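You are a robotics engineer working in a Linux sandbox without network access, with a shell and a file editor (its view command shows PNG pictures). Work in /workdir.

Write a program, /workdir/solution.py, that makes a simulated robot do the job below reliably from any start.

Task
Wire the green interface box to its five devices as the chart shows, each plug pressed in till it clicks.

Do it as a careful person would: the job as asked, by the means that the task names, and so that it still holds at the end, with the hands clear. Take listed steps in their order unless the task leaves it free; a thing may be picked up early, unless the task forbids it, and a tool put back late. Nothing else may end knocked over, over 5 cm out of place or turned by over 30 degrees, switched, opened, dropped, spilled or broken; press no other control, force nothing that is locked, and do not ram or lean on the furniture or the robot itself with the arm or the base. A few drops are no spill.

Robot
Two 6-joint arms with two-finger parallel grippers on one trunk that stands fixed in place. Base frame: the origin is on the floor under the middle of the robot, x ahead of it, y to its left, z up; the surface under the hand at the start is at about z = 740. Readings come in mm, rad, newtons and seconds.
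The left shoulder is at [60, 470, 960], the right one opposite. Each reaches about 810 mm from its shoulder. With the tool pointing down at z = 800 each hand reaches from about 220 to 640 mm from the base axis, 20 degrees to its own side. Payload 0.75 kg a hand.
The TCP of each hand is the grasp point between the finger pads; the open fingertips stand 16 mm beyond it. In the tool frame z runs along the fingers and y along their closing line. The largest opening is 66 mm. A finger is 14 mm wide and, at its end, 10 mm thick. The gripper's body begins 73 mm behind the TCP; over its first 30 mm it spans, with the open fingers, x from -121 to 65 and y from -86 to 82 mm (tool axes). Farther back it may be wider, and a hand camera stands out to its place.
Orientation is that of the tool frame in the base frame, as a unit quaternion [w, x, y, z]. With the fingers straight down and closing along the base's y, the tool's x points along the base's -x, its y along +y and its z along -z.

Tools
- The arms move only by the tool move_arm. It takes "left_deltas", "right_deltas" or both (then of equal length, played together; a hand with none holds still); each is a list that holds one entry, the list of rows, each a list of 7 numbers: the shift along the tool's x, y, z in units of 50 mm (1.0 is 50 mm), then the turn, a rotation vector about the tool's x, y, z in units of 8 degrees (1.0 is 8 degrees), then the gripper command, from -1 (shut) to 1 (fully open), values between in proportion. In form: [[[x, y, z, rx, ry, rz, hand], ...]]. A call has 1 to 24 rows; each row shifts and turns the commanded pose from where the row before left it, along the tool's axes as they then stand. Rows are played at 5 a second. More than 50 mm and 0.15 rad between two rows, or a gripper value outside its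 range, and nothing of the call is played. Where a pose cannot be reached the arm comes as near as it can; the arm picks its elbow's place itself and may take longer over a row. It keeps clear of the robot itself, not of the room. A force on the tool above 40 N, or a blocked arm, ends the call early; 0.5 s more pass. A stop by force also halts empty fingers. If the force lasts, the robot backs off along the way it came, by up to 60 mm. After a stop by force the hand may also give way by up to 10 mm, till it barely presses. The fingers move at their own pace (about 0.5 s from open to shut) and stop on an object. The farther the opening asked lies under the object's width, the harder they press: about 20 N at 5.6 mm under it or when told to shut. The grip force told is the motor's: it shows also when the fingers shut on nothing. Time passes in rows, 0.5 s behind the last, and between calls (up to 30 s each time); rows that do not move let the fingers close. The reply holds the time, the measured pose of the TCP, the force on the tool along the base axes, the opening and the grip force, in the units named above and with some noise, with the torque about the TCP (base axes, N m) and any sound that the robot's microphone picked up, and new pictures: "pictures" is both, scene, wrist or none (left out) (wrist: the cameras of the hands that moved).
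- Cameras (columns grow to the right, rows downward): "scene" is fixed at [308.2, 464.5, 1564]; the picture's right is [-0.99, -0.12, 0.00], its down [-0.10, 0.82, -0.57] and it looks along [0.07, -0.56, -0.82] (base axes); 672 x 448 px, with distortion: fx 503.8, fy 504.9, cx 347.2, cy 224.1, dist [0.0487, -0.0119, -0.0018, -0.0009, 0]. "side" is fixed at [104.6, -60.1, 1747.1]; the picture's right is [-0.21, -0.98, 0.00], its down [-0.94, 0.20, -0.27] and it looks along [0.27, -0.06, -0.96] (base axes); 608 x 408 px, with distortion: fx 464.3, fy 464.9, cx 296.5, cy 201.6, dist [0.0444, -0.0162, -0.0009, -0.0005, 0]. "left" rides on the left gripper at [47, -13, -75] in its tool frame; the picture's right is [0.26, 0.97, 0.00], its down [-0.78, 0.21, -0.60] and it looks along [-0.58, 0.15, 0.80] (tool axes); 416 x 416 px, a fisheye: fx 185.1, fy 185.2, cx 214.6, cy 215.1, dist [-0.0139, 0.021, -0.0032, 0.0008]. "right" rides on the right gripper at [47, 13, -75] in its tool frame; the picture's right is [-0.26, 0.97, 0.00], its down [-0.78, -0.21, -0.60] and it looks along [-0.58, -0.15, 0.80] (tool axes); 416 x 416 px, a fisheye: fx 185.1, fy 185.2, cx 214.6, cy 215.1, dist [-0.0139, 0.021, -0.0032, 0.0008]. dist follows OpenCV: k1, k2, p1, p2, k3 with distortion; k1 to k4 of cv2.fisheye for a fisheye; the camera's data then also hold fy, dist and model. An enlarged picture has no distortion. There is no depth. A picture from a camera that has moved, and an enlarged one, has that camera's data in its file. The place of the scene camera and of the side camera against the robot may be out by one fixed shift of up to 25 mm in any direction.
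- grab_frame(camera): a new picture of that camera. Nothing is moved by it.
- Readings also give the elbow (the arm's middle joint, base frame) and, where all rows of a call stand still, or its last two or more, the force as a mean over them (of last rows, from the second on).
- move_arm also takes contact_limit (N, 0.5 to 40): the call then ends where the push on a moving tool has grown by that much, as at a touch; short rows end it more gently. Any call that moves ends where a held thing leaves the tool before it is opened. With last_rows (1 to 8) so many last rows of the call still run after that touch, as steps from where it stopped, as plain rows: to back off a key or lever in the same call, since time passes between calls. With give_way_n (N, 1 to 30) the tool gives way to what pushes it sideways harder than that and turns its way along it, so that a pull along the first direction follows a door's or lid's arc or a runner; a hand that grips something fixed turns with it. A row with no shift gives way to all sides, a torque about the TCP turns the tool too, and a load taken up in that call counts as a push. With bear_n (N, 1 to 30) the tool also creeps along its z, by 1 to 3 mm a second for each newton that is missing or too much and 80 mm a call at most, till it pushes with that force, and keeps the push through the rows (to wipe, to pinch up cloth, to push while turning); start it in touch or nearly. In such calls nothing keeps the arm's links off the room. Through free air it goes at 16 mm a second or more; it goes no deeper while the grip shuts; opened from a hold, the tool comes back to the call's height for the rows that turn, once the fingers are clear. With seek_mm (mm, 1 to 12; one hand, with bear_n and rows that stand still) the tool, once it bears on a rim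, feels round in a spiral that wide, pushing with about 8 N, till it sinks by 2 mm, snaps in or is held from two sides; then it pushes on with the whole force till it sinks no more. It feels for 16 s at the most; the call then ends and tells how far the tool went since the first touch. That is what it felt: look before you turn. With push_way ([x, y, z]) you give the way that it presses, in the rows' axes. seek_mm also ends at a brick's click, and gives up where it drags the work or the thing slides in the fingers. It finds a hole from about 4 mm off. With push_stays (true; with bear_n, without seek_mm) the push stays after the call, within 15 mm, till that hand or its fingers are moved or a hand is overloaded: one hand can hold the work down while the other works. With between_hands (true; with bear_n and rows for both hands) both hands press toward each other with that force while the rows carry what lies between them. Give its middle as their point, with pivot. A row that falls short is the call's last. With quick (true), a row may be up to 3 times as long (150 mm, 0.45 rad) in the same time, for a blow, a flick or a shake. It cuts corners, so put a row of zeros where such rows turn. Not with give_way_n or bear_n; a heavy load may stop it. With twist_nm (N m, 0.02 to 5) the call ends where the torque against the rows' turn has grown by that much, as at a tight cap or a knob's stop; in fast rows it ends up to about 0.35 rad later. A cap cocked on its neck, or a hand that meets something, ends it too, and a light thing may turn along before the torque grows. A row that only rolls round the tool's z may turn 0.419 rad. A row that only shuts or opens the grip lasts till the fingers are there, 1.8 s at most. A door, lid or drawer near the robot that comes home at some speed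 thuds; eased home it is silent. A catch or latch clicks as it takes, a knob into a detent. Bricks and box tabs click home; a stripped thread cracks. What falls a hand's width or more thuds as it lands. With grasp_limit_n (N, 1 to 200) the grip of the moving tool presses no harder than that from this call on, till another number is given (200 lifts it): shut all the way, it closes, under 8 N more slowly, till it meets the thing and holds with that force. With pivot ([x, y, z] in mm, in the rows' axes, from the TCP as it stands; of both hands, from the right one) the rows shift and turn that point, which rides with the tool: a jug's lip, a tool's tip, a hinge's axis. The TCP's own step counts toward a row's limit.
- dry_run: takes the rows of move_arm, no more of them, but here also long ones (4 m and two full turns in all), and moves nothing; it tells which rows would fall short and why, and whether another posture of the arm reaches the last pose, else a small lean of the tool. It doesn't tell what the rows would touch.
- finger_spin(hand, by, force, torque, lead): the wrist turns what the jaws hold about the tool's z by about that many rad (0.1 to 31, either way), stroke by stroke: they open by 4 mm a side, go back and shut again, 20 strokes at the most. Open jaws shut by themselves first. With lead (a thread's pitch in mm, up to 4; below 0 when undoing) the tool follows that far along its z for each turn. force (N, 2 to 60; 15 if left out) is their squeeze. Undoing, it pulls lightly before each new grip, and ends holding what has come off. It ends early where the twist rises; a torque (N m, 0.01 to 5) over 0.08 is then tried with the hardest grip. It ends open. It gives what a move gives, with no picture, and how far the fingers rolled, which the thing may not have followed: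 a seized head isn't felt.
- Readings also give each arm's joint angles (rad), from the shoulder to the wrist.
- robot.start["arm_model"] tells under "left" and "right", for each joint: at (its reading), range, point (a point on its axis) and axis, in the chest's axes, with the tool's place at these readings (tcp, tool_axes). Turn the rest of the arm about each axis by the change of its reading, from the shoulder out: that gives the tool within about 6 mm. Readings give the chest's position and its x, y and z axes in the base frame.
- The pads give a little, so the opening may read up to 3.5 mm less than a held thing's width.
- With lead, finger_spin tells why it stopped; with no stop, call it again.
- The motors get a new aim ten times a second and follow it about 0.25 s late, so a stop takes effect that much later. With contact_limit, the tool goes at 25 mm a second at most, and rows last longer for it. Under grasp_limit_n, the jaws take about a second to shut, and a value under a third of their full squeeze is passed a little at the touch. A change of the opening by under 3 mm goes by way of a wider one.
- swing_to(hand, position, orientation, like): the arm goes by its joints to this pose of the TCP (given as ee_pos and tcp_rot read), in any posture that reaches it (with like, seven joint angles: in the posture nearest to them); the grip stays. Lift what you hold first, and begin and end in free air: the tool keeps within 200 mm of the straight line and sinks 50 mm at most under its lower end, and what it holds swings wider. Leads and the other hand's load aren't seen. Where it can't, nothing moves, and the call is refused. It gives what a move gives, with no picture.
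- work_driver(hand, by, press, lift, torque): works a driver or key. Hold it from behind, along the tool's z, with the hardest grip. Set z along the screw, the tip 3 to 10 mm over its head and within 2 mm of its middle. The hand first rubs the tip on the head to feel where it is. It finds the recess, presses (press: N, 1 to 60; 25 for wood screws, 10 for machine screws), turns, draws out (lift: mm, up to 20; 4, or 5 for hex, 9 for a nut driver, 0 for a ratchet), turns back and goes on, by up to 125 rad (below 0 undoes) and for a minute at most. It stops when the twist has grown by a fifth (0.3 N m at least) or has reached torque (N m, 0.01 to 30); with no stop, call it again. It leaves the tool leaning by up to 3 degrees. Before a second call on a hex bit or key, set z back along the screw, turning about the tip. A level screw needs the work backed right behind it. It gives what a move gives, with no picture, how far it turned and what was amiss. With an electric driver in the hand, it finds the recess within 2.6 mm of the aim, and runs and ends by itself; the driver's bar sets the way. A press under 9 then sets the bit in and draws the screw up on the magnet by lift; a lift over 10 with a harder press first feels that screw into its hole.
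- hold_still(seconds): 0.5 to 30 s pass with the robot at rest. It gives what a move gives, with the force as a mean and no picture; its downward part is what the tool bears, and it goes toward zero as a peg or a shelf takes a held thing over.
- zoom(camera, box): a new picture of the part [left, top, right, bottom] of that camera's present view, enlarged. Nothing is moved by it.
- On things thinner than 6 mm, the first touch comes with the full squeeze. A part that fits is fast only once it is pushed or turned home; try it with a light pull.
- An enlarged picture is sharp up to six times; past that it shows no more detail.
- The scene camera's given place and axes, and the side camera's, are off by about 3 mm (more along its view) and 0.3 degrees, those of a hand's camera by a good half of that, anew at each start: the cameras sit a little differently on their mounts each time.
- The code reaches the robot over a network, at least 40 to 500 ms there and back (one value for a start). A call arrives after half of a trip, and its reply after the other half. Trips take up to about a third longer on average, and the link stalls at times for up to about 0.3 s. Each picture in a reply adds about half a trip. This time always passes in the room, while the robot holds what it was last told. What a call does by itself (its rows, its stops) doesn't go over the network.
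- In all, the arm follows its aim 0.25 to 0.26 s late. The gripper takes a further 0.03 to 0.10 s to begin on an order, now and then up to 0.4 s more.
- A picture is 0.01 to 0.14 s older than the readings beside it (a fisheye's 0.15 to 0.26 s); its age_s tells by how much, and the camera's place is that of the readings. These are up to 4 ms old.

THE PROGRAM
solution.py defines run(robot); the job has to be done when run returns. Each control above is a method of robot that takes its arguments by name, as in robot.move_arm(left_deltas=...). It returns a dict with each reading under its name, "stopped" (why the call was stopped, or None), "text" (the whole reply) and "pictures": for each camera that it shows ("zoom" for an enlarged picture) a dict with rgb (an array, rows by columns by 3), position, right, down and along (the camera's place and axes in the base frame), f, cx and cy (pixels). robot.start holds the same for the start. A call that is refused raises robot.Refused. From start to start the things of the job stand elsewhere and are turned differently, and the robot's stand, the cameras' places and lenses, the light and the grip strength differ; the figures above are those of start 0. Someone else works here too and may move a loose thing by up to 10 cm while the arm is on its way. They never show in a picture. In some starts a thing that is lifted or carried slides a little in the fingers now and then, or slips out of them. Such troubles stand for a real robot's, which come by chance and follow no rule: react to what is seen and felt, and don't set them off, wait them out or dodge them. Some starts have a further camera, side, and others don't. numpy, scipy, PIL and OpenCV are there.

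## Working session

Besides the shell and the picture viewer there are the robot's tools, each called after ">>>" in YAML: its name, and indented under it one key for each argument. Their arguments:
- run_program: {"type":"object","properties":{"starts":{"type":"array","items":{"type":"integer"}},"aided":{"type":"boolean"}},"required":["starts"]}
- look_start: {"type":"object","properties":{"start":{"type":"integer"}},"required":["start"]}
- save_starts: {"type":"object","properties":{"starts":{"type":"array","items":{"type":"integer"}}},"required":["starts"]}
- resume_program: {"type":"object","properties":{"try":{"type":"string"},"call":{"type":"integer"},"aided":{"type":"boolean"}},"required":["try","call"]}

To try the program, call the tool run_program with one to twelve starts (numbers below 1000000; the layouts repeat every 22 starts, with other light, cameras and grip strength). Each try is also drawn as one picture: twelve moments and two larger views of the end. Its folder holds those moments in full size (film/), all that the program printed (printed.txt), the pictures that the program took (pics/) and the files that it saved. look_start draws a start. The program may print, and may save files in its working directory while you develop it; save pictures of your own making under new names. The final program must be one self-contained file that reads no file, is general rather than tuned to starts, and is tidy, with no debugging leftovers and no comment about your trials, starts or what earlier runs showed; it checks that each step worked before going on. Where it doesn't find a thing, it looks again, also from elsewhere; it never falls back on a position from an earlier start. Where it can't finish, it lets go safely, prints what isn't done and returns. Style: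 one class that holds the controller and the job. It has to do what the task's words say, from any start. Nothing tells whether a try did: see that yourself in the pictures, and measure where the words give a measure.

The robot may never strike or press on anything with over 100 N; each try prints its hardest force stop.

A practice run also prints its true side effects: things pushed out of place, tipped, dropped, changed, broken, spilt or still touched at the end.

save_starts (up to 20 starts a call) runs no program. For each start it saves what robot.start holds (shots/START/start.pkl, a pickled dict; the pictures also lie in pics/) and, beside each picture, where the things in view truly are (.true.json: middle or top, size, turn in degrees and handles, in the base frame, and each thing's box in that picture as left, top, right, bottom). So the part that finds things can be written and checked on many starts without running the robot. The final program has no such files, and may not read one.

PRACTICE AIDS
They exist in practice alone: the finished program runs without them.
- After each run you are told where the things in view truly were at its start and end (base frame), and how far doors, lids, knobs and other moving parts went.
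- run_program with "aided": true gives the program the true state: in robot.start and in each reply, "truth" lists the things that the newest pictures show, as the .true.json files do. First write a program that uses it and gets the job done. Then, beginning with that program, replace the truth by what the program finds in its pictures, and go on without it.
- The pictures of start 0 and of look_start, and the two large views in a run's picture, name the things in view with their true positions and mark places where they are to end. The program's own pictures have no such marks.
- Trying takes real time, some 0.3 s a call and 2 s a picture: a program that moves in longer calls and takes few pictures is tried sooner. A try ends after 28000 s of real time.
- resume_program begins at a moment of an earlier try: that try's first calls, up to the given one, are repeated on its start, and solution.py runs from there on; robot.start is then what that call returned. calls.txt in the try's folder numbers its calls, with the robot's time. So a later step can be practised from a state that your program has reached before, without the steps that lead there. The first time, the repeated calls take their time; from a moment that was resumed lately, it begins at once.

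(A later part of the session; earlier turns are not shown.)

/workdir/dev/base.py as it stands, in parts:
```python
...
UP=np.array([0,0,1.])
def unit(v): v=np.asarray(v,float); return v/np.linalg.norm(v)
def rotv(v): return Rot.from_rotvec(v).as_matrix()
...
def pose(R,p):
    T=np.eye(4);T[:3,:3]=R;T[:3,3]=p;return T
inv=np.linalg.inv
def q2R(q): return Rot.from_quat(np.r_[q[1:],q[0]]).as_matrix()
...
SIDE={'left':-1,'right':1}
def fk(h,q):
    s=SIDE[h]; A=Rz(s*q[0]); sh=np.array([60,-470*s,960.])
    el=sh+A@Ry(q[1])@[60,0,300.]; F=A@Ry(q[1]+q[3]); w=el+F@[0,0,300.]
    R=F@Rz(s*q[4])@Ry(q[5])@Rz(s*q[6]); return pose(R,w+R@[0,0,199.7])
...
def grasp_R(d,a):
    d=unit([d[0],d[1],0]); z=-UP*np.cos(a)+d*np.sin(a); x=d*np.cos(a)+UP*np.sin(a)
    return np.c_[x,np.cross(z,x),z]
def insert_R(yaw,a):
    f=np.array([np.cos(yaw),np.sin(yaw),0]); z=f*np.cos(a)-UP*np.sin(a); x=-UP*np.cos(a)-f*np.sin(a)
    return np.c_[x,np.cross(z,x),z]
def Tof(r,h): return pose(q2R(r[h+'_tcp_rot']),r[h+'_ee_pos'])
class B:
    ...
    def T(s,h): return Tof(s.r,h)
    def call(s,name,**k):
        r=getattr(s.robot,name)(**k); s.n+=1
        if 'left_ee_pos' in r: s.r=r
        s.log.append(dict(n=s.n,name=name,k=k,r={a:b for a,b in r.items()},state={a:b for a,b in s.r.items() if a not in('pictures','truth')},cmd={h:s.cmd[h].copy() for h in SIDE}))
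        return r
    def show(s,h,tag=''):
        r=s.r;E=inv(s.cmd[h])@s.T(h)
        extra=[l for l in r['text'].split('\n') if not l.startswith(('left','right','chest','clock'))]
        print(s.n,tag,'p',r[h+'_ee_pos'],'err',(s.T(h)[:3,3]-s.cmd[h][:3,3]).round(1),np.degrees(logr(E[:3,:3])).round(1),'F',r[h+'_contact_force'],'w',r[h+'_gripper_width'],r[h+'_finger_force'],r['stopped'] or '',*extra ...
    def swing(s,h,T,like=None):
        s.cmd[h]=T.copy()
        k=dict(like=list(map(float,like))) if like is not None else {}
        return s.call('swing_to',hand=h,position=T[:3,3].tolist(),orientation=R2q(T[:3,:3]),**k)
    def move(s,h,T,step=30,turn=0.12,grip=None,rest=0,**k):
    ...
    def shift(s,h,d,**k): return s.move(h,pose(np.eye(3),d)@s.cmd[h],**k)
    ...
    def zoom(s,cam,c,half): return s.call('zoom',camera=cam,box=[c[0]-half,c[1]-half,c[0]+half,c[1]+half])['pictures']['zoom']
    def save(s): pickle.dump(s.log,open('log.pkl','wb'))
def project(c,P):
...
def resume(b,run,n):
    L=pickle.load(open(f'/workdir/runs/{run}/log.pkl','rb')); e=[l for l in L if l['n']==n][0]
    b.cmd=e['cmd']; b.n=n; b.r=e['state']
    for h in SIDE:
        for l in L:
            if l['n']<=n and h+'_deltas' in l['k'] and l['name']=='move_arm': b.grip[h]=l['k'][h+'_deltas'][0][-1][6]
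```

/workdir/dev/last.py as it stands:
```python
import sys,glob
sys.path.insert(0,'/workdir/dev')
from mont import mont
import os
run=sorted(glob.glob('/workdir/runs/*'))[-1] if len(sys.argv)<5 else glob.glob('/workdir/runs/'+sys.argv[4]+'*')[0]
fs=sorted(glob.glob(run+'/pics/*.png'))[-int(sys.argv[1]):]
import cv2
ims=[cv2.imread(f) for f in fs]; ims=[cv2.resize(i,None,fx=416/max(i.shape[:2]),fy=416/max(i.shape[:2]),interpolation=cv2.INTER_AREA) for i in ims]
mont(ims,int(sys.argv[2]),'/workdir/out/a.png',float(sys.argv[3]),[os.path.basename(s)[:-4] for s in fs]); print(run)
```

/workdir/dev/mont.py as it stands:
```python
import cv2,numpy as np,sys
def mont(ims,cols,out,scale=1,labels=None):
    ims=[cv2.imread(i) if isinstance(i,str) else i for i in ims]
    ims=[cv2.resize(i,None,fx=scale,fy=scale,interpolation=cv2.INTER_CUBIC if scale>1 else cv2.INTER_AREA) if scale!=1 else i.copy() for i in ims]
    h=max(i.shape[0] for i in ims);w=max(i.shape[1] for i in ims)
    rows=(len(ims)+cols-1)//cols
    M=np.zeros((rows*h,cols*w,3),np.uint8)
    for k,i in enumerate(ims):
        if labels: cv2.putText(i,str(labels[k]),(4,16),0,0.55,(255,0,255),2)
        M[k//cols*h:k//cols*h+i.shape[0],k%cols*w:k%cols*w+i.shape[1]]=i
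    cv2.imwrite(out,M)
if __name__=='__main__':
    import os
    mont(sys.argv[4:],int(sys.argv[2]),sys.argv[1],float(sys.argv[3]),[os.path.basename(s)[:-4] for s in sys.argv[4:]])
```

View /workdir/out/a.png

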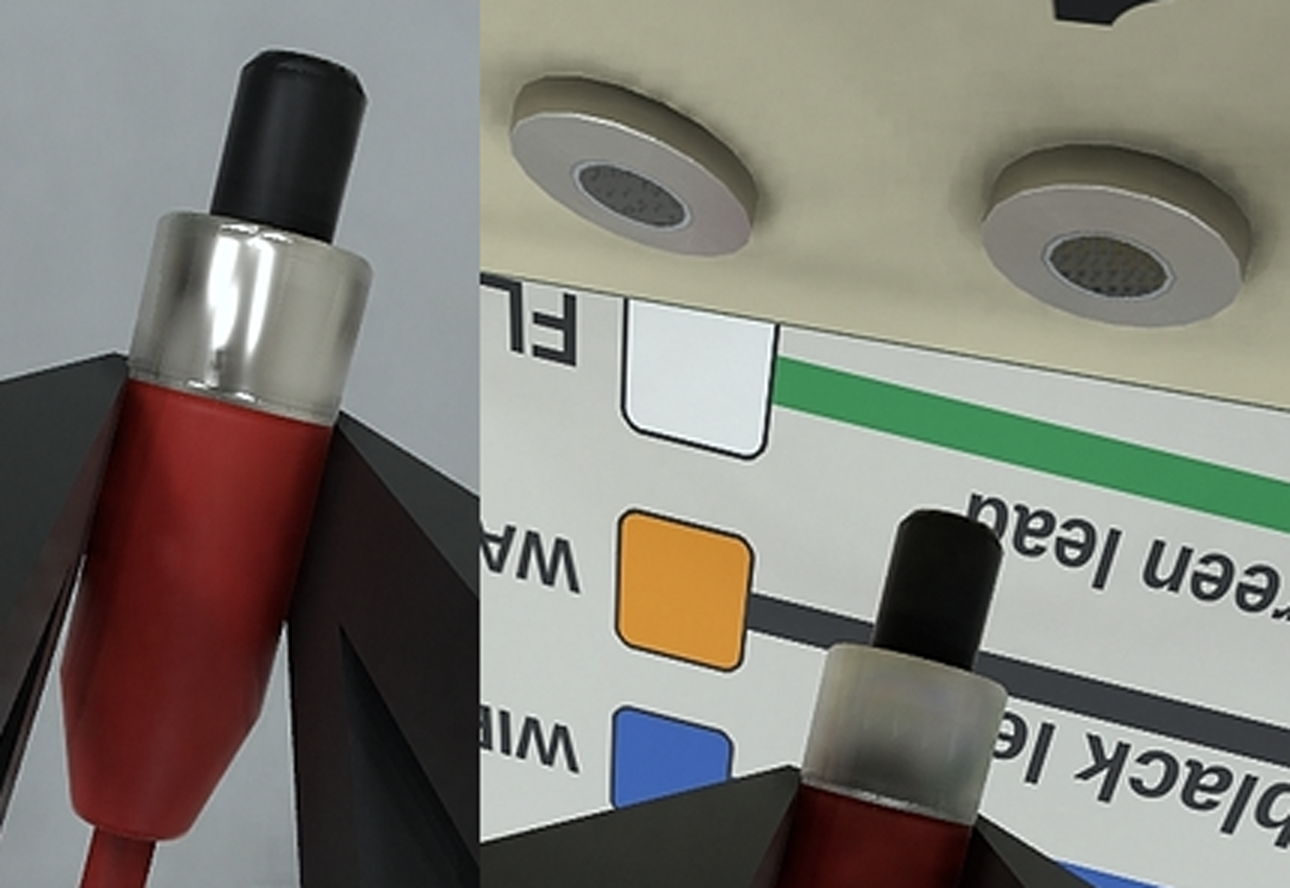

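```bash
cd /workdir; cat > dev/fit.py <<'E'
from base import *
def sample(img,uv):
    m=uv.astype(np.float32); sh=m.shape[:-1]; m=m.reshape(-1,sh[-1],2)
    return cv2.remap(img,m[...,0],m[...,1],cv2.INTER_LINEAR,borderMode=cv2.BORDER_REPLICATE).reshape(*sh,*img.shape[2:])
def tone(pic):
    return cv2.GaussianBlur(np.sqrt(pic['rgb'].astype(np.float32)+12),(0,0),0.8)
def frame(axis,toward):
    a=unit(axis); u=unit(toward-a*(toward@a)); return a,u,np.cross(a,u)
def arc(c,u,v,r,t):
    t=np.asarray(t)[:,None]; return c+r*(u*np.cos(t)+v*np.sin(t)), v*np.cos(t)-u*np.sin(t)
def plug_outline(tip,axis,eye,D):
    nose,sN,sC,rC,rB,sB,rT,sT=D
    a,u,v=frame(axis,eye-tip); dist=(eye-tip)@u; P=[];T=[]
    for s0,s1,r0,r1,n in ((1.8,sN-1.5,nose,nose,8),(sN+1,sC-1,rC,rC,7),(sC+2,sB-1,rB,rB,8),(sB,sT,rB,rT,6)):
        k=(np.arange(n)+.5)/n; s=s0+(s1-s0)*k; r=r0+(r1-r0)*k
        c=np.clip((r0+(r1-r0)*(-(eye-tip)@a-s0)/(s1-s0))/dist,-.9,.9)
        for g in (1,-1):
            w=u*c+g*v*np.sqrt(1-c*c); P.append(tip-np.outer(s,a)+np.outer(r,w)); T.append(np.tile(g*unit(-a*(s1-s0)+w*(r1-r0)),(n,1)))
    for s,r,n in ((0,nose-.7,6),(sN,rC,14),(sC,rC,14),(sT,rT,5)):
        t=np.linspace(-1.15,1.15,n)
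        if s==0 and (eye-tip)@a>0: t=t+np.pi
        p,t=arc(tip-s*a,u,v,r,t); P.append(p);T.append(t)
    return np.vstack(P),np.vstack(T)
def ring_outline(c,n,eye,D):
    ro,ri,h=D; a,u,v=frame(n,eye-c); t=np.arange(32)*np.pi/16
    parts=[arc(c,u,v,ro,t),arc(c,u,v,ri,t[::2]),arc(c-h*a,u,v,ro,np.linspace(-1.2,1.2,12))]
    return np.vstack([p for p,_ in parts]),np.vstack([t for _,t in parts])
def normals(pic,P,T):
    uv=project(pic,P); t=project(pic,P+.2*T)-uv; t/=np.linalg.norm(t,axis=1,keepdims=True)+1e-9
    return uv,np.c_[t[:,1],-t[:,0]],t
def find_edges(img,uv,n,t,reach):
    s=np.arange(-reach-1,reach+1.01,.5)
    prof=sum(sample(img,uv[:,None]+n[:,None]*s[:,None]+k*t[:,None]) for k in (-1.5,0,1.5))/3
    g=np.linalg.norm(prof[:,2:]-prof[:,:-2],axis=2); s=s[1:-1]
    peak=(g[:,1:-1]>=g[:,2:])&(g[:,1:-1]>g[:,:-2])
    sc=peak*np.sqrt(g[:,1:-1])*np.exp(-.5*(s[1:-1]/(.7*reach))**2); i=sc.argmax(1)+1; j=np.arange(len(uv))
    a,b,c=g[j,i-1],g[j,i],g[j,i+1]
    off=s[i]+.25*(a-c)/np.minimum(a-2*b+c,-1e-6)*(sc.max(1)>0)
    inside=(uv>2).all(1)&(uv<np.array(img.shape[1::-1])-3).all(1)
    return off,np.clip((b-.08)/.3,0,1)*inside*(sc.max(1)>0)
def fit_edges(views,x,sigma,x0=None,reaches=(8,6,4,3,2,2)):
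    x=np.array(x,float); x0=x.copy() if x0 is None else x0; sigma=np.array(sigma,float)
    for reach in reaches:
        Js=[];rs=[];ws=[]
        for pic,img,model in views:
            uv,n,t=normals(pic,*model(x)); off,w=find_edges(img,uv,n,t,reach)
            Js.append(np.stack([((project(pic,model(x+d)[0])-uv)*n).sum(1)/1e-3 for d in np.eye(len(x))*1e-3],1)); rs.append(off);ws.append(w)
        J,off,w=np.vstack(Js),np.concatenate(rs),np.concatenate(ws); dx=np.zeros(len(x))
        for k in (.6,.4,.25,.25,.25):
            res=off-J@dx; W=w/(1+(res/(k*reach))**2)**2/.5**2
            H=J.T@(J*W[:,None])+np.diag(sigma**-2); dx=np.linalg.solve(H,J.T@(W*off)+(x0-x)/sigma**2)
        x=x+dx
    res=off-J@dx
    return x,res,w,np.sqrt(np.diag(inv(H)))
def draw(pic,P,scale=2,img=None,col=(0,255,0)):
    if img is None: img=cv2.resize(pic['rgb'][...,::-1],None,fx=scale,fy=scale,interpolation=cv2.INTER_CUBIC)
    for p in project(pic,P): cv2.circle(img,tuple(int(v) for v in ((p+.5)*scale-.5)*16),20,col,-1,cv2.LINE_AA,4)
    return img
def load(run): return {l['n']:l for l in pickle.load(open(f'/workdir/runs/{run}/log.pkl','rb'))}
def unproject(c,uv):
    uv=np.asarray(uv,float); x=(uv[...,0]-c['cx'])/c['f']; y=(uv[...,1]-c['cy'])/c.get('fy',c['f'])
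    d=c['along']+x[...,None]*c['right']+y[...,None]*c['down']; return d/np.linalg.norm(d,axis=-1,keepdims=True)
E
cat > dev/t1.py <<'E'
from fit import *
from mont import mont
np.set_printoptions(precision=2,suppress=True,linewidth=200)
L=load('006_start0'); L.update(load('005_start0')); ims=[]
D0=np.array([4.3,12,23,7.5,7.3,43,4,53])
for n,u0,u1 in ((18,(202,205),(178,400)),(27,(249,135),(213,395)),(29,(241,138),(204,396)),(31,(241,138),(203,398)),(35,(240,271),(214,390))):
    pic=L[n]['r']['pictures']['zoom']; T=Tof(L[n]['state'],'left'); e=pic['position']
    ax=T[:3,:3]@[.927,0,.375]; d=unproject(pic,u0); base=T[:3,3]+10*T[:3,2]+(n==18)*np.array([0,0,-27])
    nrm=np.cross(ax,T[:3,1]); tip=e+d*((base-e)@nrm)/(d@nrm)
    if n!=35:
        d=unproject(pic,u1); ax=unit(tip-(e+d*((base-e)@nrm)/(d@nrm)))
    a,u,v=frame(ax,e-tip)
    free=n!=35
    def model(x): return plug_outline(tip+x[:3],a+(x[3]*u+x[4]*v)/57.3,e,D0+x[5:])
    x,res,w,sd=fit_edges([(pic,tone(pic),model)],np.zeros(13),[5,5,5,8,8,1,2,2,.01,1,3,1,3],reaches=(8,8,6,6,4,4,3,2,2))
    print(n,T[:3,:3].T@(tip+x[:3]-T[:3,3]),T[:3,:3].T@unit(a+(x[3]*u+x[4]*v)/57.3),D0+x[5:],np.mean(abs(res)<.7),sd[:5])
    ims.append(draw(pic,model(x)[0],3)[300:,350:900])
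pic=L[35]['r']['pictures']['zoom'];e=pic['position']
C=[]
for u0 in ((291,186),(131,166)):
    d=unproject(pic,u0); c=e+d*(795-e[2])/d[2]; C.append(c)
D1=np.array([11,4.8,3.5])
def model(x):
    o=[ring_outline(C[i]+x[3*i:3*i+3],UP+[x[6]/57.3,x[7]/57.3,0],e,D1+x[8:]) for i in (0,1)]
    return np.vstack([p for p,t in o]),np.vstack([t for p,t in o])
x,res,w,sd=fit_edges([(pic,tone(pic),model)],np.zeros(11),[9]*6+[8,8,.01,1,1],reaches=(8,8,6,6,4,4,3,2,2))
print(C[0]+x[:3],C[1]+x[3:6],np.linalg.norm(C[0]+x[:3]-C[1]-x[3:6]),x[6:8],D1+x[8:],np.mean(abs(res)<.7),sd)
ims.append(draw(pic,model(x)[0],3)[300:,500:1050])
mont(ims,6,'/workdir/out/a.png',0.55)
E
cd dev; python3 t1.py
```

```text
18 [22.18 -6.82 46.46] [ 0.9  -0.1   0.43] [ 4.11 11.27 22.28  7.5   7.18 43.2   4.28 52.8 ] 0.9690721649484536 [0.06 0.13 0.72 1.04 0.07]
27 [29.21  1.34 22.11] [ 0.9  -0.11  0.42] [ 4.09 11.2  22.19  7.5   7.47 41.81  4.09 53.23] 0.9587628865979382 [0.08 0.09 0.46 0.82 0.06]
29 [28.38  0.41 24.31] [ 0.95 -0.06  0.31] [ 4.31 11.05 22.82  7.5   6.69 39.14  9.28 49.53] 0.6082474226804123 [0.15 0.17 0.91 1.15 0.09]
31 [28.26  0.3  24.66] [ 0.93 -0.04  0.35] [ 4.45 11.4  23.08  7.5   7.15 43.26  3.23 57.17] 0.6391752577319587 [0.12 0.17 0.84 1.03 0.12]
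35 [28.66 -1.07 21.16] [0.91 0.   0.4 ] [ 4.23 11.2  22.29  7.5   7.54 43.    4.   53.  ] 0.7835051546391752 [0.51 0.12 0.12 0.93 0.13]
[560.04 -29.58 797.82] [561.01 -74.08 796.68] 44.52275960609474 [-0.33 -1.18] [11.    4.78  2.67] 0.75 [0.39 0.06 0.18 0.42 0.24 0.2  0.16 0.15 0.01 0.07 0.04]
```

View /workdir/out/a.png

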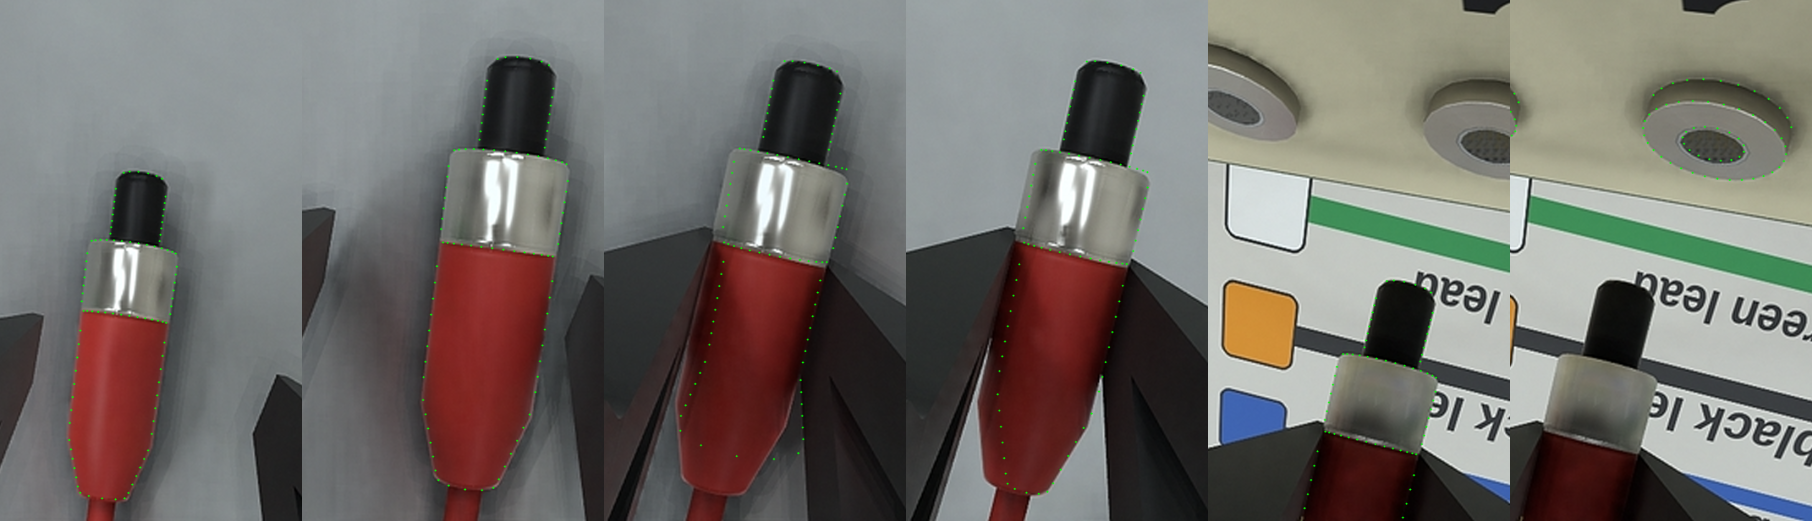

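```bash
cd /workdir; cat > solution.py <<'E'
import sys; sys.path.insert(0,'/workdir/dev')
from base import *
def run(robot):
    b=B(robot); rng=np.random.default_rng(int(abs(robot.start['left_ee_pos'][1])*10))
    a=np.radians(22)
    b.swing('right',pose(q2R([0,0,1,0]),[300,-560,1000]))
    b.swing('left',pose(q2R([0,0,1,0]),[300,560,1000]))
    for h in ('left','right'):
        s=-SIDE[h]
        for T in (pose(grasp_R([0,s,0],a),[400,200*s,850]),pose(insert_R(-s*.3,a),[480,80*s,930]),pose(insert_R(-s*.1,a),[480,300*s,930]),pose(grasp_R([0,-s,0],a),[330,50*s,850])):
            b.swing(h,T); q=np.array(b.r[h+'_joint angles'])
            for i in range(14):
                amp=rng.choice([.01,.03,.05]); dq=rng.uniform(-1,1,7)*amp*[1,.7,0,1,2,2,2]
                b.move(h,fk(h,q+dq),rest=int(rng.choice([0,0,3])))
                if i%5==4: b.move(h,b.cmd[h],rest=4)
        b.swing(h,pose(q2R([0,0,1,0]),[300,560*s,1000]))
    b.save()
E
```

```text
(no output)
```

>>> run_program:
  starts: [0,1]

```text
start 0: the program ran to its end; ended at 209 s after 140 calls; force stops 0; side effects: none; picture: runs/007_start0/film.png
truly, at the start (base frame, mm): yellow lead middle [369.0, -136.0, 743.0]; yellow plug middle [369.0, 124.0, 747.0], turned 180.0 degrees; yellow plug middle [369.0, -396.0, 747.0], turned 1.0 degrees; blue lead middle [447.0, -140.0, 743.0]; blue plug middle [447.0, 120.0, 747.0], turned 2.0 degrees; blue plug middle [447.0, -400.0, 747.0], turned 2.0 degrees; green lead middle [346.0, -37.0, 743.0]; green plug middle [345.0, 223.0, 747.0], turned 180.0 degrees; green plug middle [347.0, -296.0, 747.0], turned 9.0 degrees; red lead middle [405.0, -50.0, 743.0]; red plug middle [423.0, 208.0, 747.0], turned 169.0 degrees; red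 plug middle [386.0, -309.0, 747.0], turned -4.0 degrees; black lead middle [310.0, -152.0, 743.0]; black plug middle [331.0, 107.0, 747.0], turned 176.0 degrees; black plug middle [292.0, -411.0, 747.0], turned -4.0 degrees
truly, at the end (base frame, mm): yellow lead middle [369.0, -136.0, 743.0]; yellow plug middle [369.0, 124.0, 747.0], turned 180.0 degrees; yellow plug middle [369.0, -396.0, 747.0], turned 1.0 degrees; blue lead middle [447.0, -140.0, 743.0]; blue plug middle [447.0, 120.0, 747.0], turned 2.0 degrees; blue plug middle [447.0, -400.0, 747.0], turned 2.0 degrees; green lead middle [346.0, -37.0, 743.0]; green plug middle [345.0, 223.0, 747.0], turned 180.0 degrees; green plug middle [347.0, -296.0, 747.0], turned 9.0 degrees; red lead middle [405.0, -50.0, 743.0]; red plug middle [423.0, 208.0, 747.0], turned 169.0 degrees; red plug middle [386.0, -309.0, 747.0], turned -4.0 degrees; black lead middle [310.0, -152.0, 743.0]; black plug middle [331.0, 107.0, 747.0], turned 176.0 degrees; black plug middle [292.0, -411.0, 747.0], turned -4.0 degrees; thumb nut middle [359.0, 515.0, 749.0], turned -90.0 degrees

start 1: the program ran to its end; ended at 196 s after 140 calls; force stops 0; side effects: none; picture: runs/007_start1/film.png
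truly, at the start (base frame, mm): yellow lead middle [348.0, -39.0, 743.0]; yellow plug middle [345.0, 220.0, 747.0], turned 2.0 degrees; yellow plug middle [349.0, -299.0, 747.0], turned 179.0 degrees; blue lead middle [442.0, 34.0, 743.0]; blue plug middle [442.0, 294.0, 747.0], turned 1.0 degrees; blue plug middle [441.0, -225.0, 747.0], turned 1.0 degrees; green lead middle [311.0, 15.0, 746.0]; green plug middle [353.0, 268.0, 747.0], turned 3.0 degrees; green plug middle [262.0, -239.0, 747.0], turned 178.0 degrees; red lead middle [405.0, 124.0, 743.0]; red plug middle [392.0, 383.0, 747.0], turned -179.0 degrees; red plug middle [418.0, -135.0, 747.0], turned 3.0 degrees; black lead middle [307.0, 101.0, 744.0]; black plug middle [300.0, 360.0, 747.0], turned -173.0 degrees; black plug middle [316.0, -158.0, 747.0], turned 2.0 degrees
truly, at the end (base frame, mm): yellow lead middle [348.0, -39.0, 743.0]; yellow plug middle [345.0, 220.0, 747.0], turned 2.0 degrees; yellow plug middle [349.0, -299.0, 747.0], turned 179.0 degrees; blue lead middle [442.0, 34.0, 743.0]; blue plug middle [442.0, 294.0, 747.0], turned 1.0 degrees; blue plug middle [441.0, -225.0, 747.0], turned 1.0 degrees; green lead middle [311.0, 15.0, 746.0]; green plug middle [353.0, 268.0, 747.0], turned 3.0 degrees; green plug middle [262.0, -239.0, 747.0], turned 178.0 degrees; red lead middle [405.0, 124.0, 743.0]; red plug middle [392.0, 383.0, 747.0], turned -179.0 degrees; red plug middle [418.0, -135.0, 747.0], turned 3.0 degrees; black lead middle [307.0, 101.0, 744.0]; black plug middle [300.0, 360.0, 747.0], turned -173.0 degrees; black plug middle [316.0, -158.0, 747.0], turned 2.0 degrees; red scrap tray middle [344.0, -590.0, 754.0], turned -90.0 degrees
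```

```bash
cd /workdir; ls -l --time-style=full-iso runs/007_start*/{solution.py,log.pkl}; cat > dev/t2.py <<'E'
from fit import *
np.set_printoptions(precision=1,suppress=True,linewidth=200)
def near(h,T,q): return min(ik(h,T),key=lambda s:abs(s-q).sum())
img=np.full((4*230,6*300,3),255,np.uint8)
for ri,run in enumerate(('007_start0','007_start1')):
  L=load(run)
  for hi,h in enumerate(SIDE):
    g=-1
    for n in sorted(L):
        l=L[n]
        if l['k'].get('hand')==h: g+=1
        if h+'_deltas' not in l['k']: continue
        q=np.array(l['state'][h+'_joint angles']);q0=np.array(L[n-1]['state'][h+'_joint angles']);c=near(h,l['cmd'][h],q)
        if ri==0 and hi==0 and n<22: print(n,len(l['k'][h+'_deltas'][0]),np.delete(c-q0,2)*1e3,np.delete(q-q0,2)*1e3,np.delete(c-q,2)*1e3)
        for k,j in enumerate((0,1,3,4,5,6)):
            o=np.array([k*300+150,(ri*2+hi)*230+115]); cv2.line(img,o-[140,0],o+[140,0],(200,200,200));cv2.line(img,o-[0,110],o+[0,110],(200,200,200))
            for t in (-20,-10,10,20): cv2.line(img,o-[140,t*3],o+[140,-t*3],(235,235,235))
            cv2.circle(img,(o+[np.clip((q-q0)[j]*2500,-140,140),-(c-q)[j]*3000]).astype(int),2,[(255,0,0),(0,160,0),(0,0,255),(0,0,0),(0,0,0)][g-1],-1)
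cv2.imwrite('/workdir/out/a.png',img)
E
cd dev; python3 t2.py
```

```text
-rw-r--r-- 1 agent agent 368427 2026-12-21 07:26:08.791765099 +0000 runs/007_start0/log.pkl
-rw-r--r-- 1 agent agent    907 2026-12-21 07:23:21.171447353 +0000 runs/007_start0/solution.py
-rw-r--r-- 1 agent agent 366341 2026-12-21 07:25:58.790195965 +0000 runs/007_start1/log.pkl
-rw-r--r-- 1 agent agent    907 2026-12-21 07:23:22.028627744 +0000 runs/007_start1/solution.py
4 2 [ 39.7  19.3 -20.   74.7 -98.9  64.2] [ 40.  25.   0.  71. -96.  62.] [ -0.3  -5.7 -20.    3.7  -2.9   2.2]
5 5 [-40.6 -27.8  -4.9 -73.2  96.2 -59.9] [-35.   2.   0. -70.  87. -54.] [ -5.6 -29.8  -4.9  -3.2   9.2  -5.9]
6 4 [ 12.6 -21.9 -17.1 -41.8  22.5 -62.7] [  9.   0.   0. -36.  16. -56.] [  3.6 -21.9 -17.1  -5.8   6.5  -6.7]
7 1 [-13.1 -28.4   7.8  36.7  -7.4  17.7] [-4.  0.  5. 31. -3. 16.] [ -9.1 -28.4   2.8   5.7  -4.4   1.7]
8 2 [-40.8 -13.6 -18.  -95.3  62.  -37.1] [-36.   0.  -7. -92.  62. -28.] [ -4.8 -13.6 -11.   -3.3   0.   -9.1]
9 5 [ -4.8 -13.6 -11.   -3.3   0.   -9.1] [-2.  0. -2. -2.  0. -3.] [ -2.8 -13.6  -9.   -1.3   0.   -6.1]
10 2 [  50.8  -26.6   12.4  127.  -115.    67.9] [  51.    0.    7.  126. -108.   61.] [ -0.2 -26.6   5.4   1.   -7.    6.9]
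11 1 [ 14.1 -36.7 -47.1 -50.5   6.6 -68. ] [ 10.  -4. -35. -44.  11. -60.] [  4.1 -32.7 -12.1  -6.5  -4.4  -8. ]
12 5 [-40.2  -2.9  38.3  32.6  52.2  20.1] [-35.   5.  35.  35.  49.  13.] [-5.2 -7.9  3.3 -2.4  3.2  7.1]
13 1 [-13.6 -32.1  25.1 -53.2   2.6  25.1] [ -7.   0.  21. -45.   5.  19.] [ -6.6 -32.1   4.1  -8.2  -2.4   6.1]
14 4 [ 18.7 -43.5   2.7  74.5 -14.6 -12.5] [ 18.  -8.   4.  75. -16.  -4.] [  0.7 -35.5  -1.3  -0.5   1.4  -8.5]
15 5 [  0.7 -35.5  -1.3  -0.5   1.4  -8.5] [0. 0. 0. 0. 0. 0.] [  0.7 -35.5  -1.3  -0.5   1.4  -8.5]
16 1 [ 16.7 -17.8  -5.  -32.    1.4  19.2] [ 14.   0.   0. -28.   0.  13.] [  2.7 -17.8  -5.   -4.    1.4   6.2]
17 2 [-49.1 -52.3 -31.2 -11.5 -42.6  71.3] [-44. -21. -12.  -7. -42.  64.] [ -5.1 -31.3 -19.2  -4.5  -0.6   7.3]
18 1 [ 18.4  -5.6  -6.7  -7.7  32.1 -42.1] [ 14.  -2.   3.  -4.  23. -33.] [ 4.4 -3.6 -9.7 -3.7  9.1 -9.1]
19 4 [ -2.3   6.8 -27.7  -7.7  43.8  39.1] [ 2. 10. -3. -5. 35. 33.] [ -4.3  -3.2 -24.7  -2.7   8.8   6.1]
21 1 [ 43.3 -34.6  31.1 -72.6 -16.2  63.1] [ 42.  -2.  28. -63. -10.  57.] [  1.3 -32.6   3.1  -9.6  -6.2   6.1]
```

View /workdir/out/a.png

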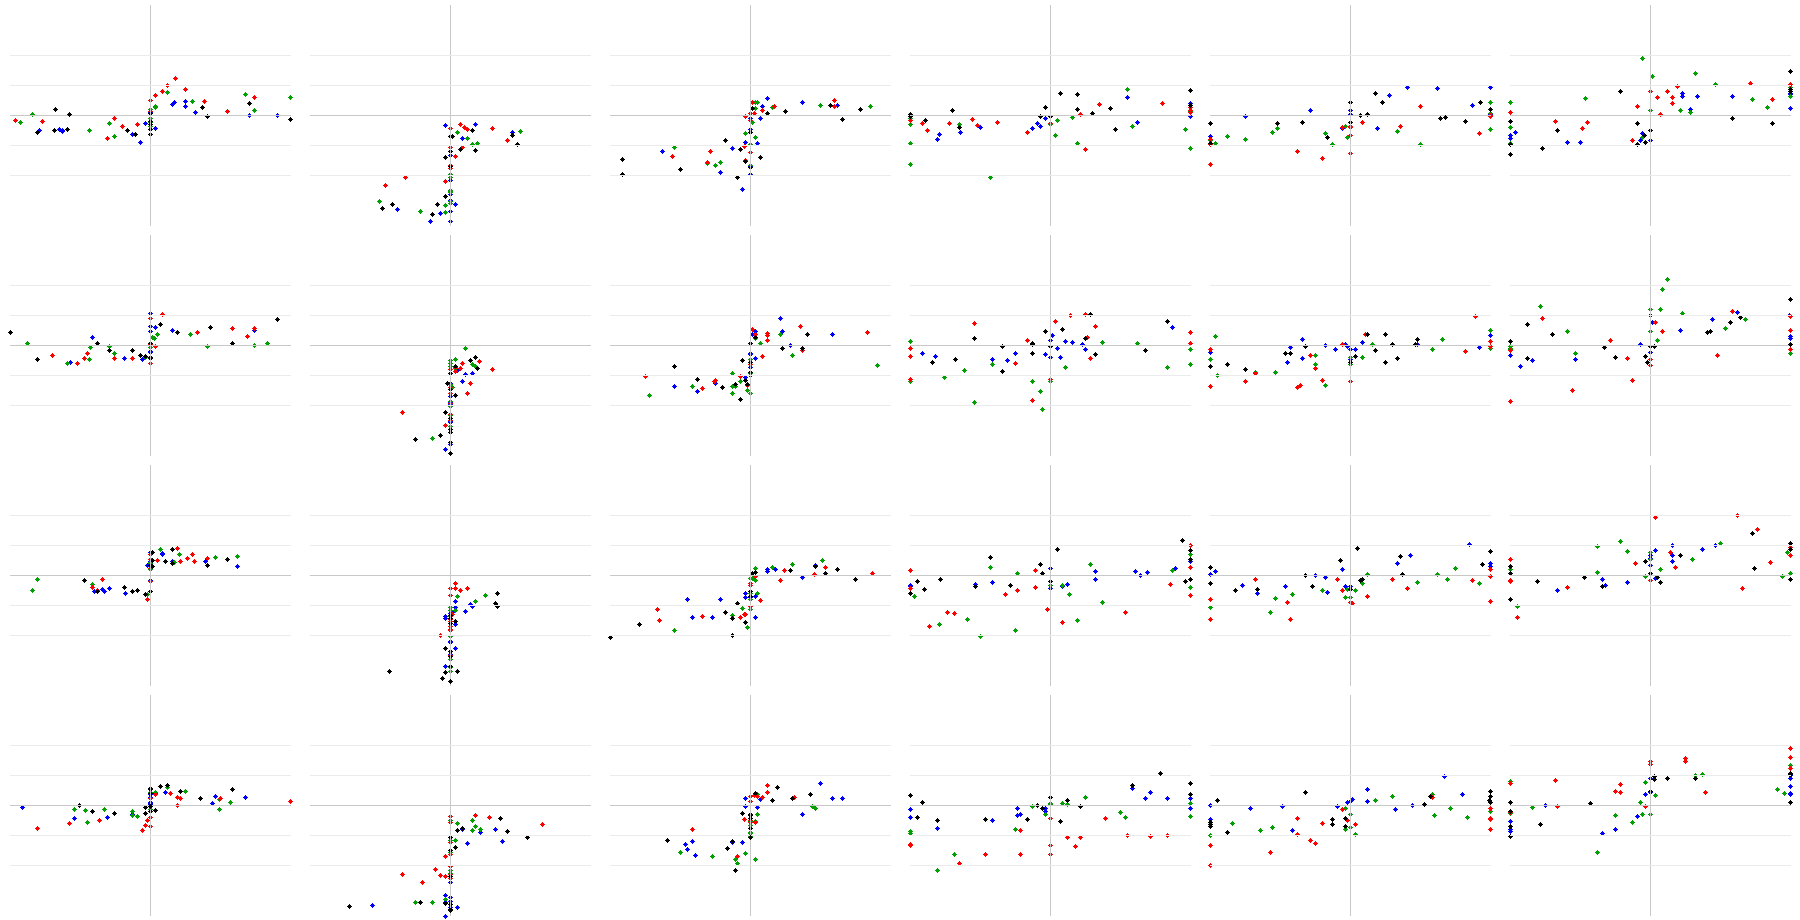

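```bash
cd /workdir; cat >> dev/fit.py <<'E'
PD=np.array([4.15,11.2,22.2,7.5,7.35,42.5,4.2,53]); RD=np.array([10.9,4.6,2.8])
def near(h,T,q): return min(ik(h,T),key=lambda s:abs(s-q).sum())
FR=np.array([4.5,13,0,8.5,3,3,6])*1e-3
def sag(h,q):
    z=lambda q: fk(h,q)[2,3]
    g=np.array([(z(q+d)-z(q))/1e-4 for d in np.eye(7)*1e-4])
    return np.array([0,-.019,0,-.0055,g[4]*4e-5,g[5]*2e-5,0])
def servo(b,h,T,n=2,keep=False,**k):
    q=near(h,b.T(h),np.array(b.r[h+'_joint angles'])); c=near(h,b.cmd[h],q); t=near(h,T,q)
    e=c-q; d=t-q; goal=sag(h,t)+np.sign(d)*FR
    lo,hi=np.minimum(e,goal),np.maximum(e,goal)
    e1=np.clip(e+d*20,lo,hi)
    if keep: e1=e
    C=fk(h,t+e1); return b.move(h,C,step=max(1,np.linalg.norm(C[:3,3]-b.cmd[h][:3,3])/n+.01),**k)
def fit_plug(pic,tip,axis,sig=(2,2,2,4,4),reaches=(8,6,4,3,2,2)):
    e=pic['position']; a,u,v=frame(axis,e-tip)
    model=lambda x: plug_outline(tip+x[:3],a+(x[3]*u+x[4]*v)/57.3,e,PD)
    x,res,w,sd=fit_edges([(pic,tone(pic),model)],np.zeros(5),sig,reaches=reaches)
    return tip+x[:3],unit(a+(x[3]*u+x[4]*v)/57.3),np.mean((abs(res)<.8)*w)
def fit_ring(pic,c,n=UP,sig=(5,5,5,3,3),search=12):
    e=pic['position']; img=tone(pic); best=None
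    d,u,v=frame(c-e,UP); uv,nn,t=normals(pic,*ring_outline(c,n,e,RD))
    gx,gy=cv2.Sobel(img,cv2.CV_32F,1,0)/8,cv2.Sobel(img,cv2.CV_32F,0,1)/8
    g=np.arange(-search,search+.1,.4); D=(g[:,None,None]*u+g[None,:,None]*v).reshape(-1,3); sh=project(pic,c+D)-project(pic,c)
    p=uv[None]+sh[:,None]; s=np.minimum(np.linalg.norm(sample(gx,p)*nn[:,:1]+sample(gy,p)*nn[:,1:],axis=2),.5).mean(1)
    c=c+D[s.argmax()]
    model=lambda x: ring_outline(c+x[:3],n+[x[3]/57.3,x[4]/57.3,0],e,RD)
    x,res,w,sd=fit_edges([(pic,img,model)],np.zeros(5),sig,reaches=(6,4,3,2,2))
    return c+x[:3],unit(n+[x[3]/57.3,x[4]/57.3,0]),np.mean((abs(res)<.8)*w)
def align(a,b):
    w=np.cross(a,b); return rotv(w/max(np.linalg.norm(w),1e-9)*np.arctan2(np.linalg.norm(w),a@b))
E
cat > solution.py <<'E'
import sys; sys.path.insert(0,'/workdir/dev')
from fit import *
np.set_printoptions(precision=2,suppress=True,linewidth=200)
def run(robot):
    b=B(robot); h='left'; resume(b,'006_start0',38)
    tip=np.array([28.7,-1,21.2]); ax=unit([.91,0,.4]); c=np.array([560,-29.6,797.8]); n=UP
    def look(ring=True):
        nonlocal tip,ax,c,n
        pic=b.zoom(h,(232,150),50); T=b.T(h); R,p=T[:3,:3],T[:3,3]
        t,a,q=fit_plug(pic,p+R@tip,R@ax); tip,ax=R.T@(t-p),R.T@a
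        c,n,q2=fit_ring(pic,c,n,search=5); print('  plug',tip,ax,round(q,2),'ring',c,n,round(q2,2),'rel',t-c,np.degrees(np.cross(a,-n)))
    def aim(z):
        R=b.T(h)[:3,:3]; R=align(R@ax,-n)@R; return pose(R,c+z*n-R@tip)
    for z in (14,8,4):
        T=aim(z); servo(b,h,T,3); b.show(h); print('  miss',(b.T(h)@np.r_[tip,1]-T@np.r_[tip,1])[:3]); look()
    for z in (1,-2,-5):
        T=aim(z); servo(b,h,T,2); b.show(h); print('  miss',(b.T(h)@np.r_[tip,1]-T@np.r_[tip,1])[:3])
    look()
    for i in range(6):
        b.shift(h,[0,0,-3]); b.show(h)
        if i%2: look()
    b.save()
E
```

```text
(no output)
```

>>> resume_program:
  try: "006_start0"
  call: 38

```text
start 0: the program ran to its end; ended at 59 s after 19 calls; force stops 0; side effects: if red lead a is still touched; picture: runs/008_start0/film.png
truly, at the start (base frame, mm): yellow lead middle [369.0, -136.0, 743.0]; yellow plug middle [369.0, 124.0, 747.0], turned 180.0 degrees; yellow plug middle [369.0, -396.0, 747.0], turned 1.0 degrees; blue lead middle [447.0, -140.0, 743.0]; blue plug middle [447.0, 120.0, 747.0], turned 2.0 degrees; blue plug middle [447.0, -400.0, 747.0], turned 2.0 degrees; green lead middle [346.0, -37.0, 743.0]; green plug middle [345.0, 223.0, 747.0], turned 180.0 degrees; green plug middle [347.0, -296.0, 747.0], turned 9.0 degrees; red lead middle [405.0, -50.0, 743.0]; red plug middle [423.0, 208.0, 747.0], turned 169.0 degrees; red plug middle [386.0, -309.0, 747.0], turned -4.0 degrees; black lead middle [310.0, -152.0, 743.0]; black plug middle [331.0, 107.0, 747.0], turned 176.0 degrees; black plug middle [292.0, -411.0, 747.0], turned -4.0 degrees
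truly, at the end (base frame, mm): yellow lead middle [368.0, -136.0, 744.0]; yellow plug middle [369.0, 124.0, 748.0], turned 173.0 degrees; yellow plug middle [369.0, -396.0, 748.0], turned -180.0 degrees; blue lead middle [447.0, -140.0, 743.0]; blue plug middle [447.0, 120.0, 747.0], turned 2.0 degrees; blue plug middle [447.0, -400.0, 747.0], turned 2.0 degrees; green lead middle [346.0, -37.0, 743.0]; green plug middle [345.0, 223.0, 747.0], turned 180.0 degrees; green plug middle [347.0, -296.0, 747.0], turned 9.0 degrees; red lead middle [513.0, -176.0, 828.0]; red plug middle [554.0, -46.0, 824.0], turned -35.0 degrees; red plug middle [385.0, -338.0, 748.0], turned -20.0 degrees; black lead middle [310.0, -152.0, 743.0]; black plug middle [331.0, 107.0, 747.0], turned 176.0 degrees; black plug middle [292.0, -411.0, 747.0], turned -4.0 degrees; wiring chart middle [751.0, -99.0, 873.0], turned -100.0 degrees
39  p [551.6, -27.0, 845.4] err [ -7.4   3.1 -16.1] [-0.4  1.7  1. ] F [-8.6, 9.5, 4.7] w 13.6 20.2 
  miss [-1.17 -0.92 -1.18]
  plug [29.98 -0.52 18.56] [0.93 0.   0.36] 0.39 ring [559.56 -29.87 798.08] [-0.01 -0.02  1.  ] 0.69 rel [-3.32  0.8  12.43] [ 0.03 -2.44 -0.06]
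41  p [553.3, -28.5, 840.0] err [ -2.2   6.8 -17. ] [-0.6  1.9  0.8] F [-7.3, 10.6, 6.0] w 13.6 20.2 
  miss [-0.07 -0.46 -0.74]
  plug [30.59 -0.53 19.  ] [0.93 0.   0.36] 0.41 ring [558.43 -29.38 798.74] [ 0.   -0.03  1.  ] 0.68 rel [ 1.2  -1.2   5.86] [0.56 0.54 0.02]
43  p [551.5, -28.7, 835.8] err [ -1.3   5.3 -26.7] [-0.3  2.2  0.9] F [3.2, -3.6, -4.7] w 13.6 20.1 
  miss [-1.18 -0.85 -2.45]
  plug [30.38  1.05 22.66] [0.94 0.01 0.35] 0.41 ring [558.7  -29.27 798.88] [-0.   -0.03  1.  ] 0.7 rel [ 2.35 -0.78  0.25] [-1.08 -1.38 -0.05]
45  p [549.1, -25.6, 835.2] err [  0.6   5.7 -24.5] [-0.2  2.   0.9] F [9.8, -12.1, -6.5] w 13.6 19.9 
  miss [ 0.74  1.7  -1.1 ]
46  p [547.7, -26.2, 835.0] err [ 0.1  6.9 -9.8] [-0.4  1.3  0.4] F [-6.4, 10.8, 7.9] w 13.6 20.2 
  miss [-0.44  0.99  1.76]
47  p [548.9, -28.2, 835.0] err [-0.7  4.4 -4.2] [-0.3  0.4  0.5] F [-8.4, 10.4, 10.3] w 13.6 20.3 
  miss [ 1.05 -1.11  4.85]
  plug [31.41 -0.46 20.13] [0.92 0.01 0.39] 0.68 ring [558.75 -29.43 798.73] [-0.   -0.03  1.  ] 0.51 rel [-2.06 -1.26 -0.14] [1.01 3.48 0.1 ]
49  p [550.2, -29.3, 835.0] err [ 0.6  3.3 -1.2] [-0.2  0.1  0.4] F [-9.2, 11.9, 10.9] w 13.6 20.4 
50  p [550.7, -29.8, 834.8] err [1.1 2.8 1.6] [-0.4 -0.1  0.5] F [-8.7, 11.4, 11.4] w 13.6 20.0 
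  plug [31.6  -0.56 19.41] [0.92 0.01 0.39] 0.68 ring [559.11 -29.59 798.65] [-0.   -0.03  1.  ] 0.57 rel [-1.09 -2.61 -0.13] [1.08 3.38 0.1 ]
52  p [551.6, -30.6, 834.4] err [2.  2.  4.2] [-0.5 -0.4  0.5] F [-8.7, 11.9, 13.3] w 13.6 19.9 
53  p [552.1, -30.9, 834.3] err [2.5 1.7 7.1] [-0.5 -0.7  0.5] F [-5.6, 8.4, 13.0] w 13.6 19.9 
  plug [31.54 -0.74 18.02] [0.94 0.01 0.35] 0.65 ring [559.16 -29.74 798.78] [-0.   -0.03  1.  ] 0.6 rel [-0.62 -3.4  -0.17] [0.39 1.88 0.05]
55  p [553.2, -31.9, 834.4] err [ 3.6  0.7 10.2] [-0.6 -1.   0.5] F [-8.2, 9.9, 14.6] w 13.6 20.2 
56  p [554.2, -32.3, 834.1] err [ 4.6  0.3 12.9] [-0.5 -1.3  0.3] F [-7.7, 9.6, 15.4] w 13.6 20.2 
  plug [32.92 -0.28 15.3 ] [0.97 0.   0.26] 0.58 ring [559.17 -29.54 798.5 ] [ 0.   -0.02  1.  ] 0.64 rel [-0.88 -3.78 -0.45] [-0.99 -2.42 -0.06]
```

```bash
cd /workdir; python3 dev/last.py 7 4 1; cat runs/008*/printed.txt | head -14
```

```text
/workdir/runs/008_start0
39  p [551.6, -27.0, 845.4] err [ -7.4   3.1 -16.1] [-0.4  1.7  1. ] F [-8.6, 9.5, 4.7] w 13.6 20.2 
  miss [-1.17 -0.92 -1.18]
  plug [29.98 -0.52 18.56] [0.93 0.   0.36] 0.39 ring [559.56 -29.87 798.08] [-0.01 -0.02  1.  ] 0.69 rel [-3.32  0.8  12.43] [ 0.03 -2.44 -0.06]
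41  p [553.3, -28.5, 840.0] err [ -2.2   6.8 -17. ] [-0.6  1.9  0.8] F [-7.3, 10.6, 6.0] w 13.6 20.2 
  miss [-0.07 -0.46 -0.74]
  plug [30.59 -0.53 19.  ] [0.93 0.   0.36] 0.41 ring [558.43 -29.38 798.74] [ 0.   -0.03  1.  ] 0.68 rel [ 1.2  -1.2   5.86] [0.56 0.54 0.02]
43  p [551.5, -28.7, 835.8] err [ -1.3   5.3 -26.7] [-0.3  2.2  0.9] F [3.2, -3.6, -4.7] w 13.6 20.1 
  miss [-1.18 -0.85 -2.45]
  plug [30.38  1.05 22.66] [0.94 0.01 0.35] 0.41 ring [558.7  -29.27 798.88] [-0.   -0.03  1.  ] 0.7 rel [ 2.35 -0.78  0.25] [-1.08 -1.38 -0.05]
45  p [549.1, -25.6, 835.2] err [  0.6   5.7 -24.5] [-0.2  2.   0.9] F [9.8, -12.1, -6.5] w 13.6 19.9 
  miss [ 0.74  1.7  -1.1 ]
46  p [547.7, -26.2, 835.0] err [ 0.1  6.9 -9.8] [-0.4  1.3  0.4] F [-6.4, 10.8, 7.9] w 13.6 20.2 
  miss [-0.44  0.99  1.76]
47  p [548.9, -28.2, 835.0] err [-0.7  4.4 -4.2] [-0.3  0.4  0.5] F [-8.4, 10.4, 10.3] w 13.6 20.3 
```

View /workdir/out/a.png

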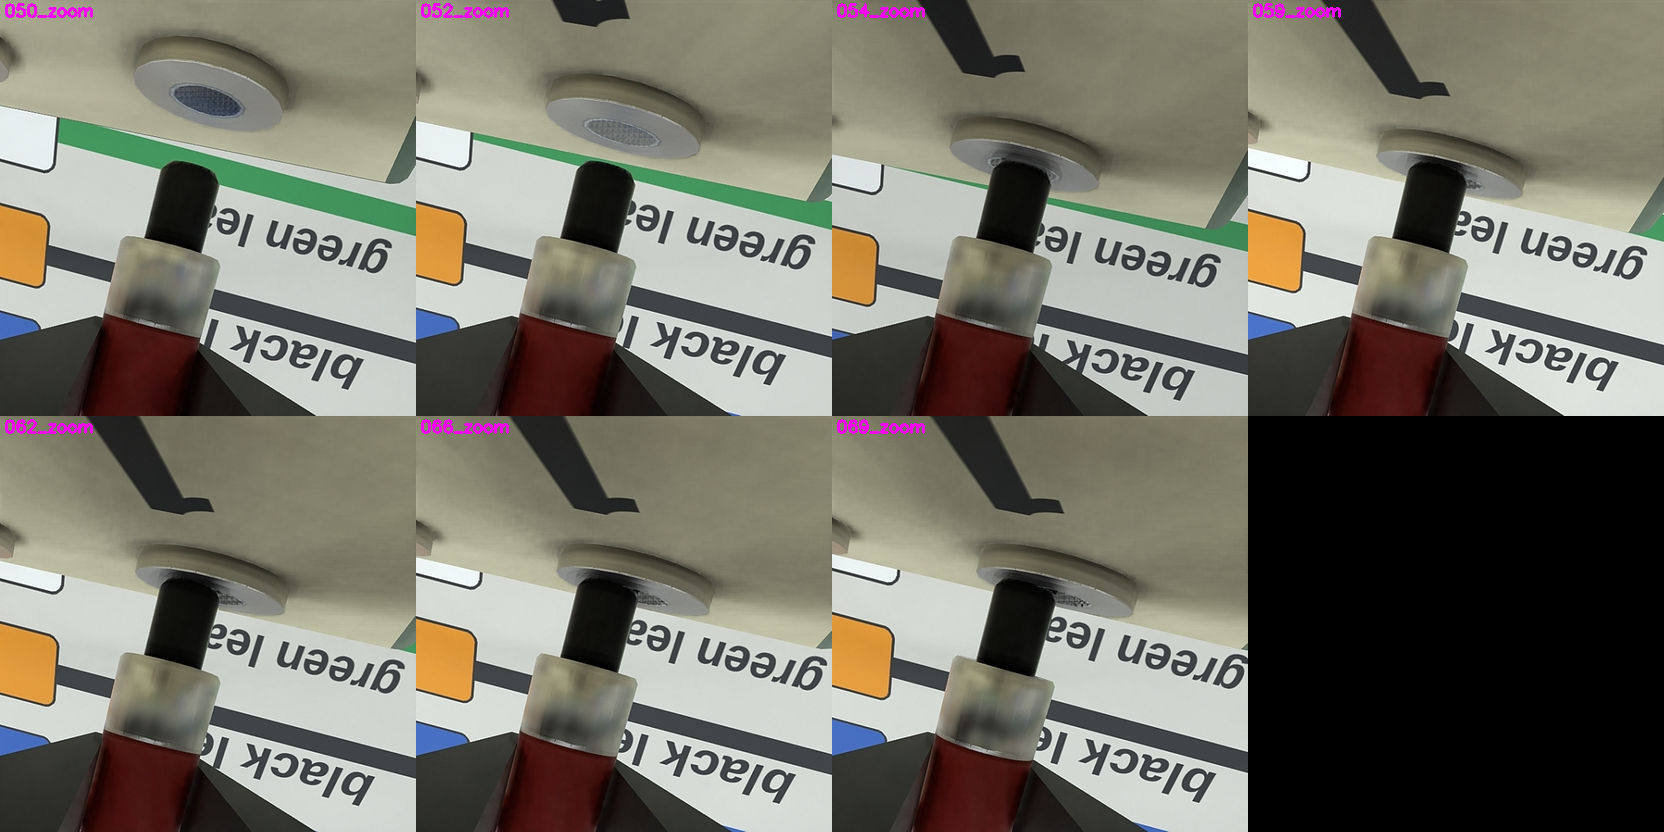

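```bash
cd /workdir; cat > solution.py <<'E'
import sys; sys.path.insert(0,'/workdir/dev')
from fit import *
np.set_printoptions(precision=2,suppress=True,linewidth=200)
def run(robot):
    b=B(robot); h='left'; resume(b,'008_start0',48)
    ax=b.T(h)[:3,:3].T@[0,.02,-1]
    r=b.call('move_arm',left_deltas=[[[0,0,0,0,0,0,-1]]*4],bear_n=20,seek_mm=5,push_way=ax.tolist()); b.show(h,r['clock'])
    b.zoom(h,(232,150),50)
    r=b.call('move_arm',left_deltas=[[[0,0,0,0,0,0,-1]]*4]); b.show(h,r['clock'])
    b.zoom(h,(232,150),50)
    b.save()
E
```

```text
(no output)
```

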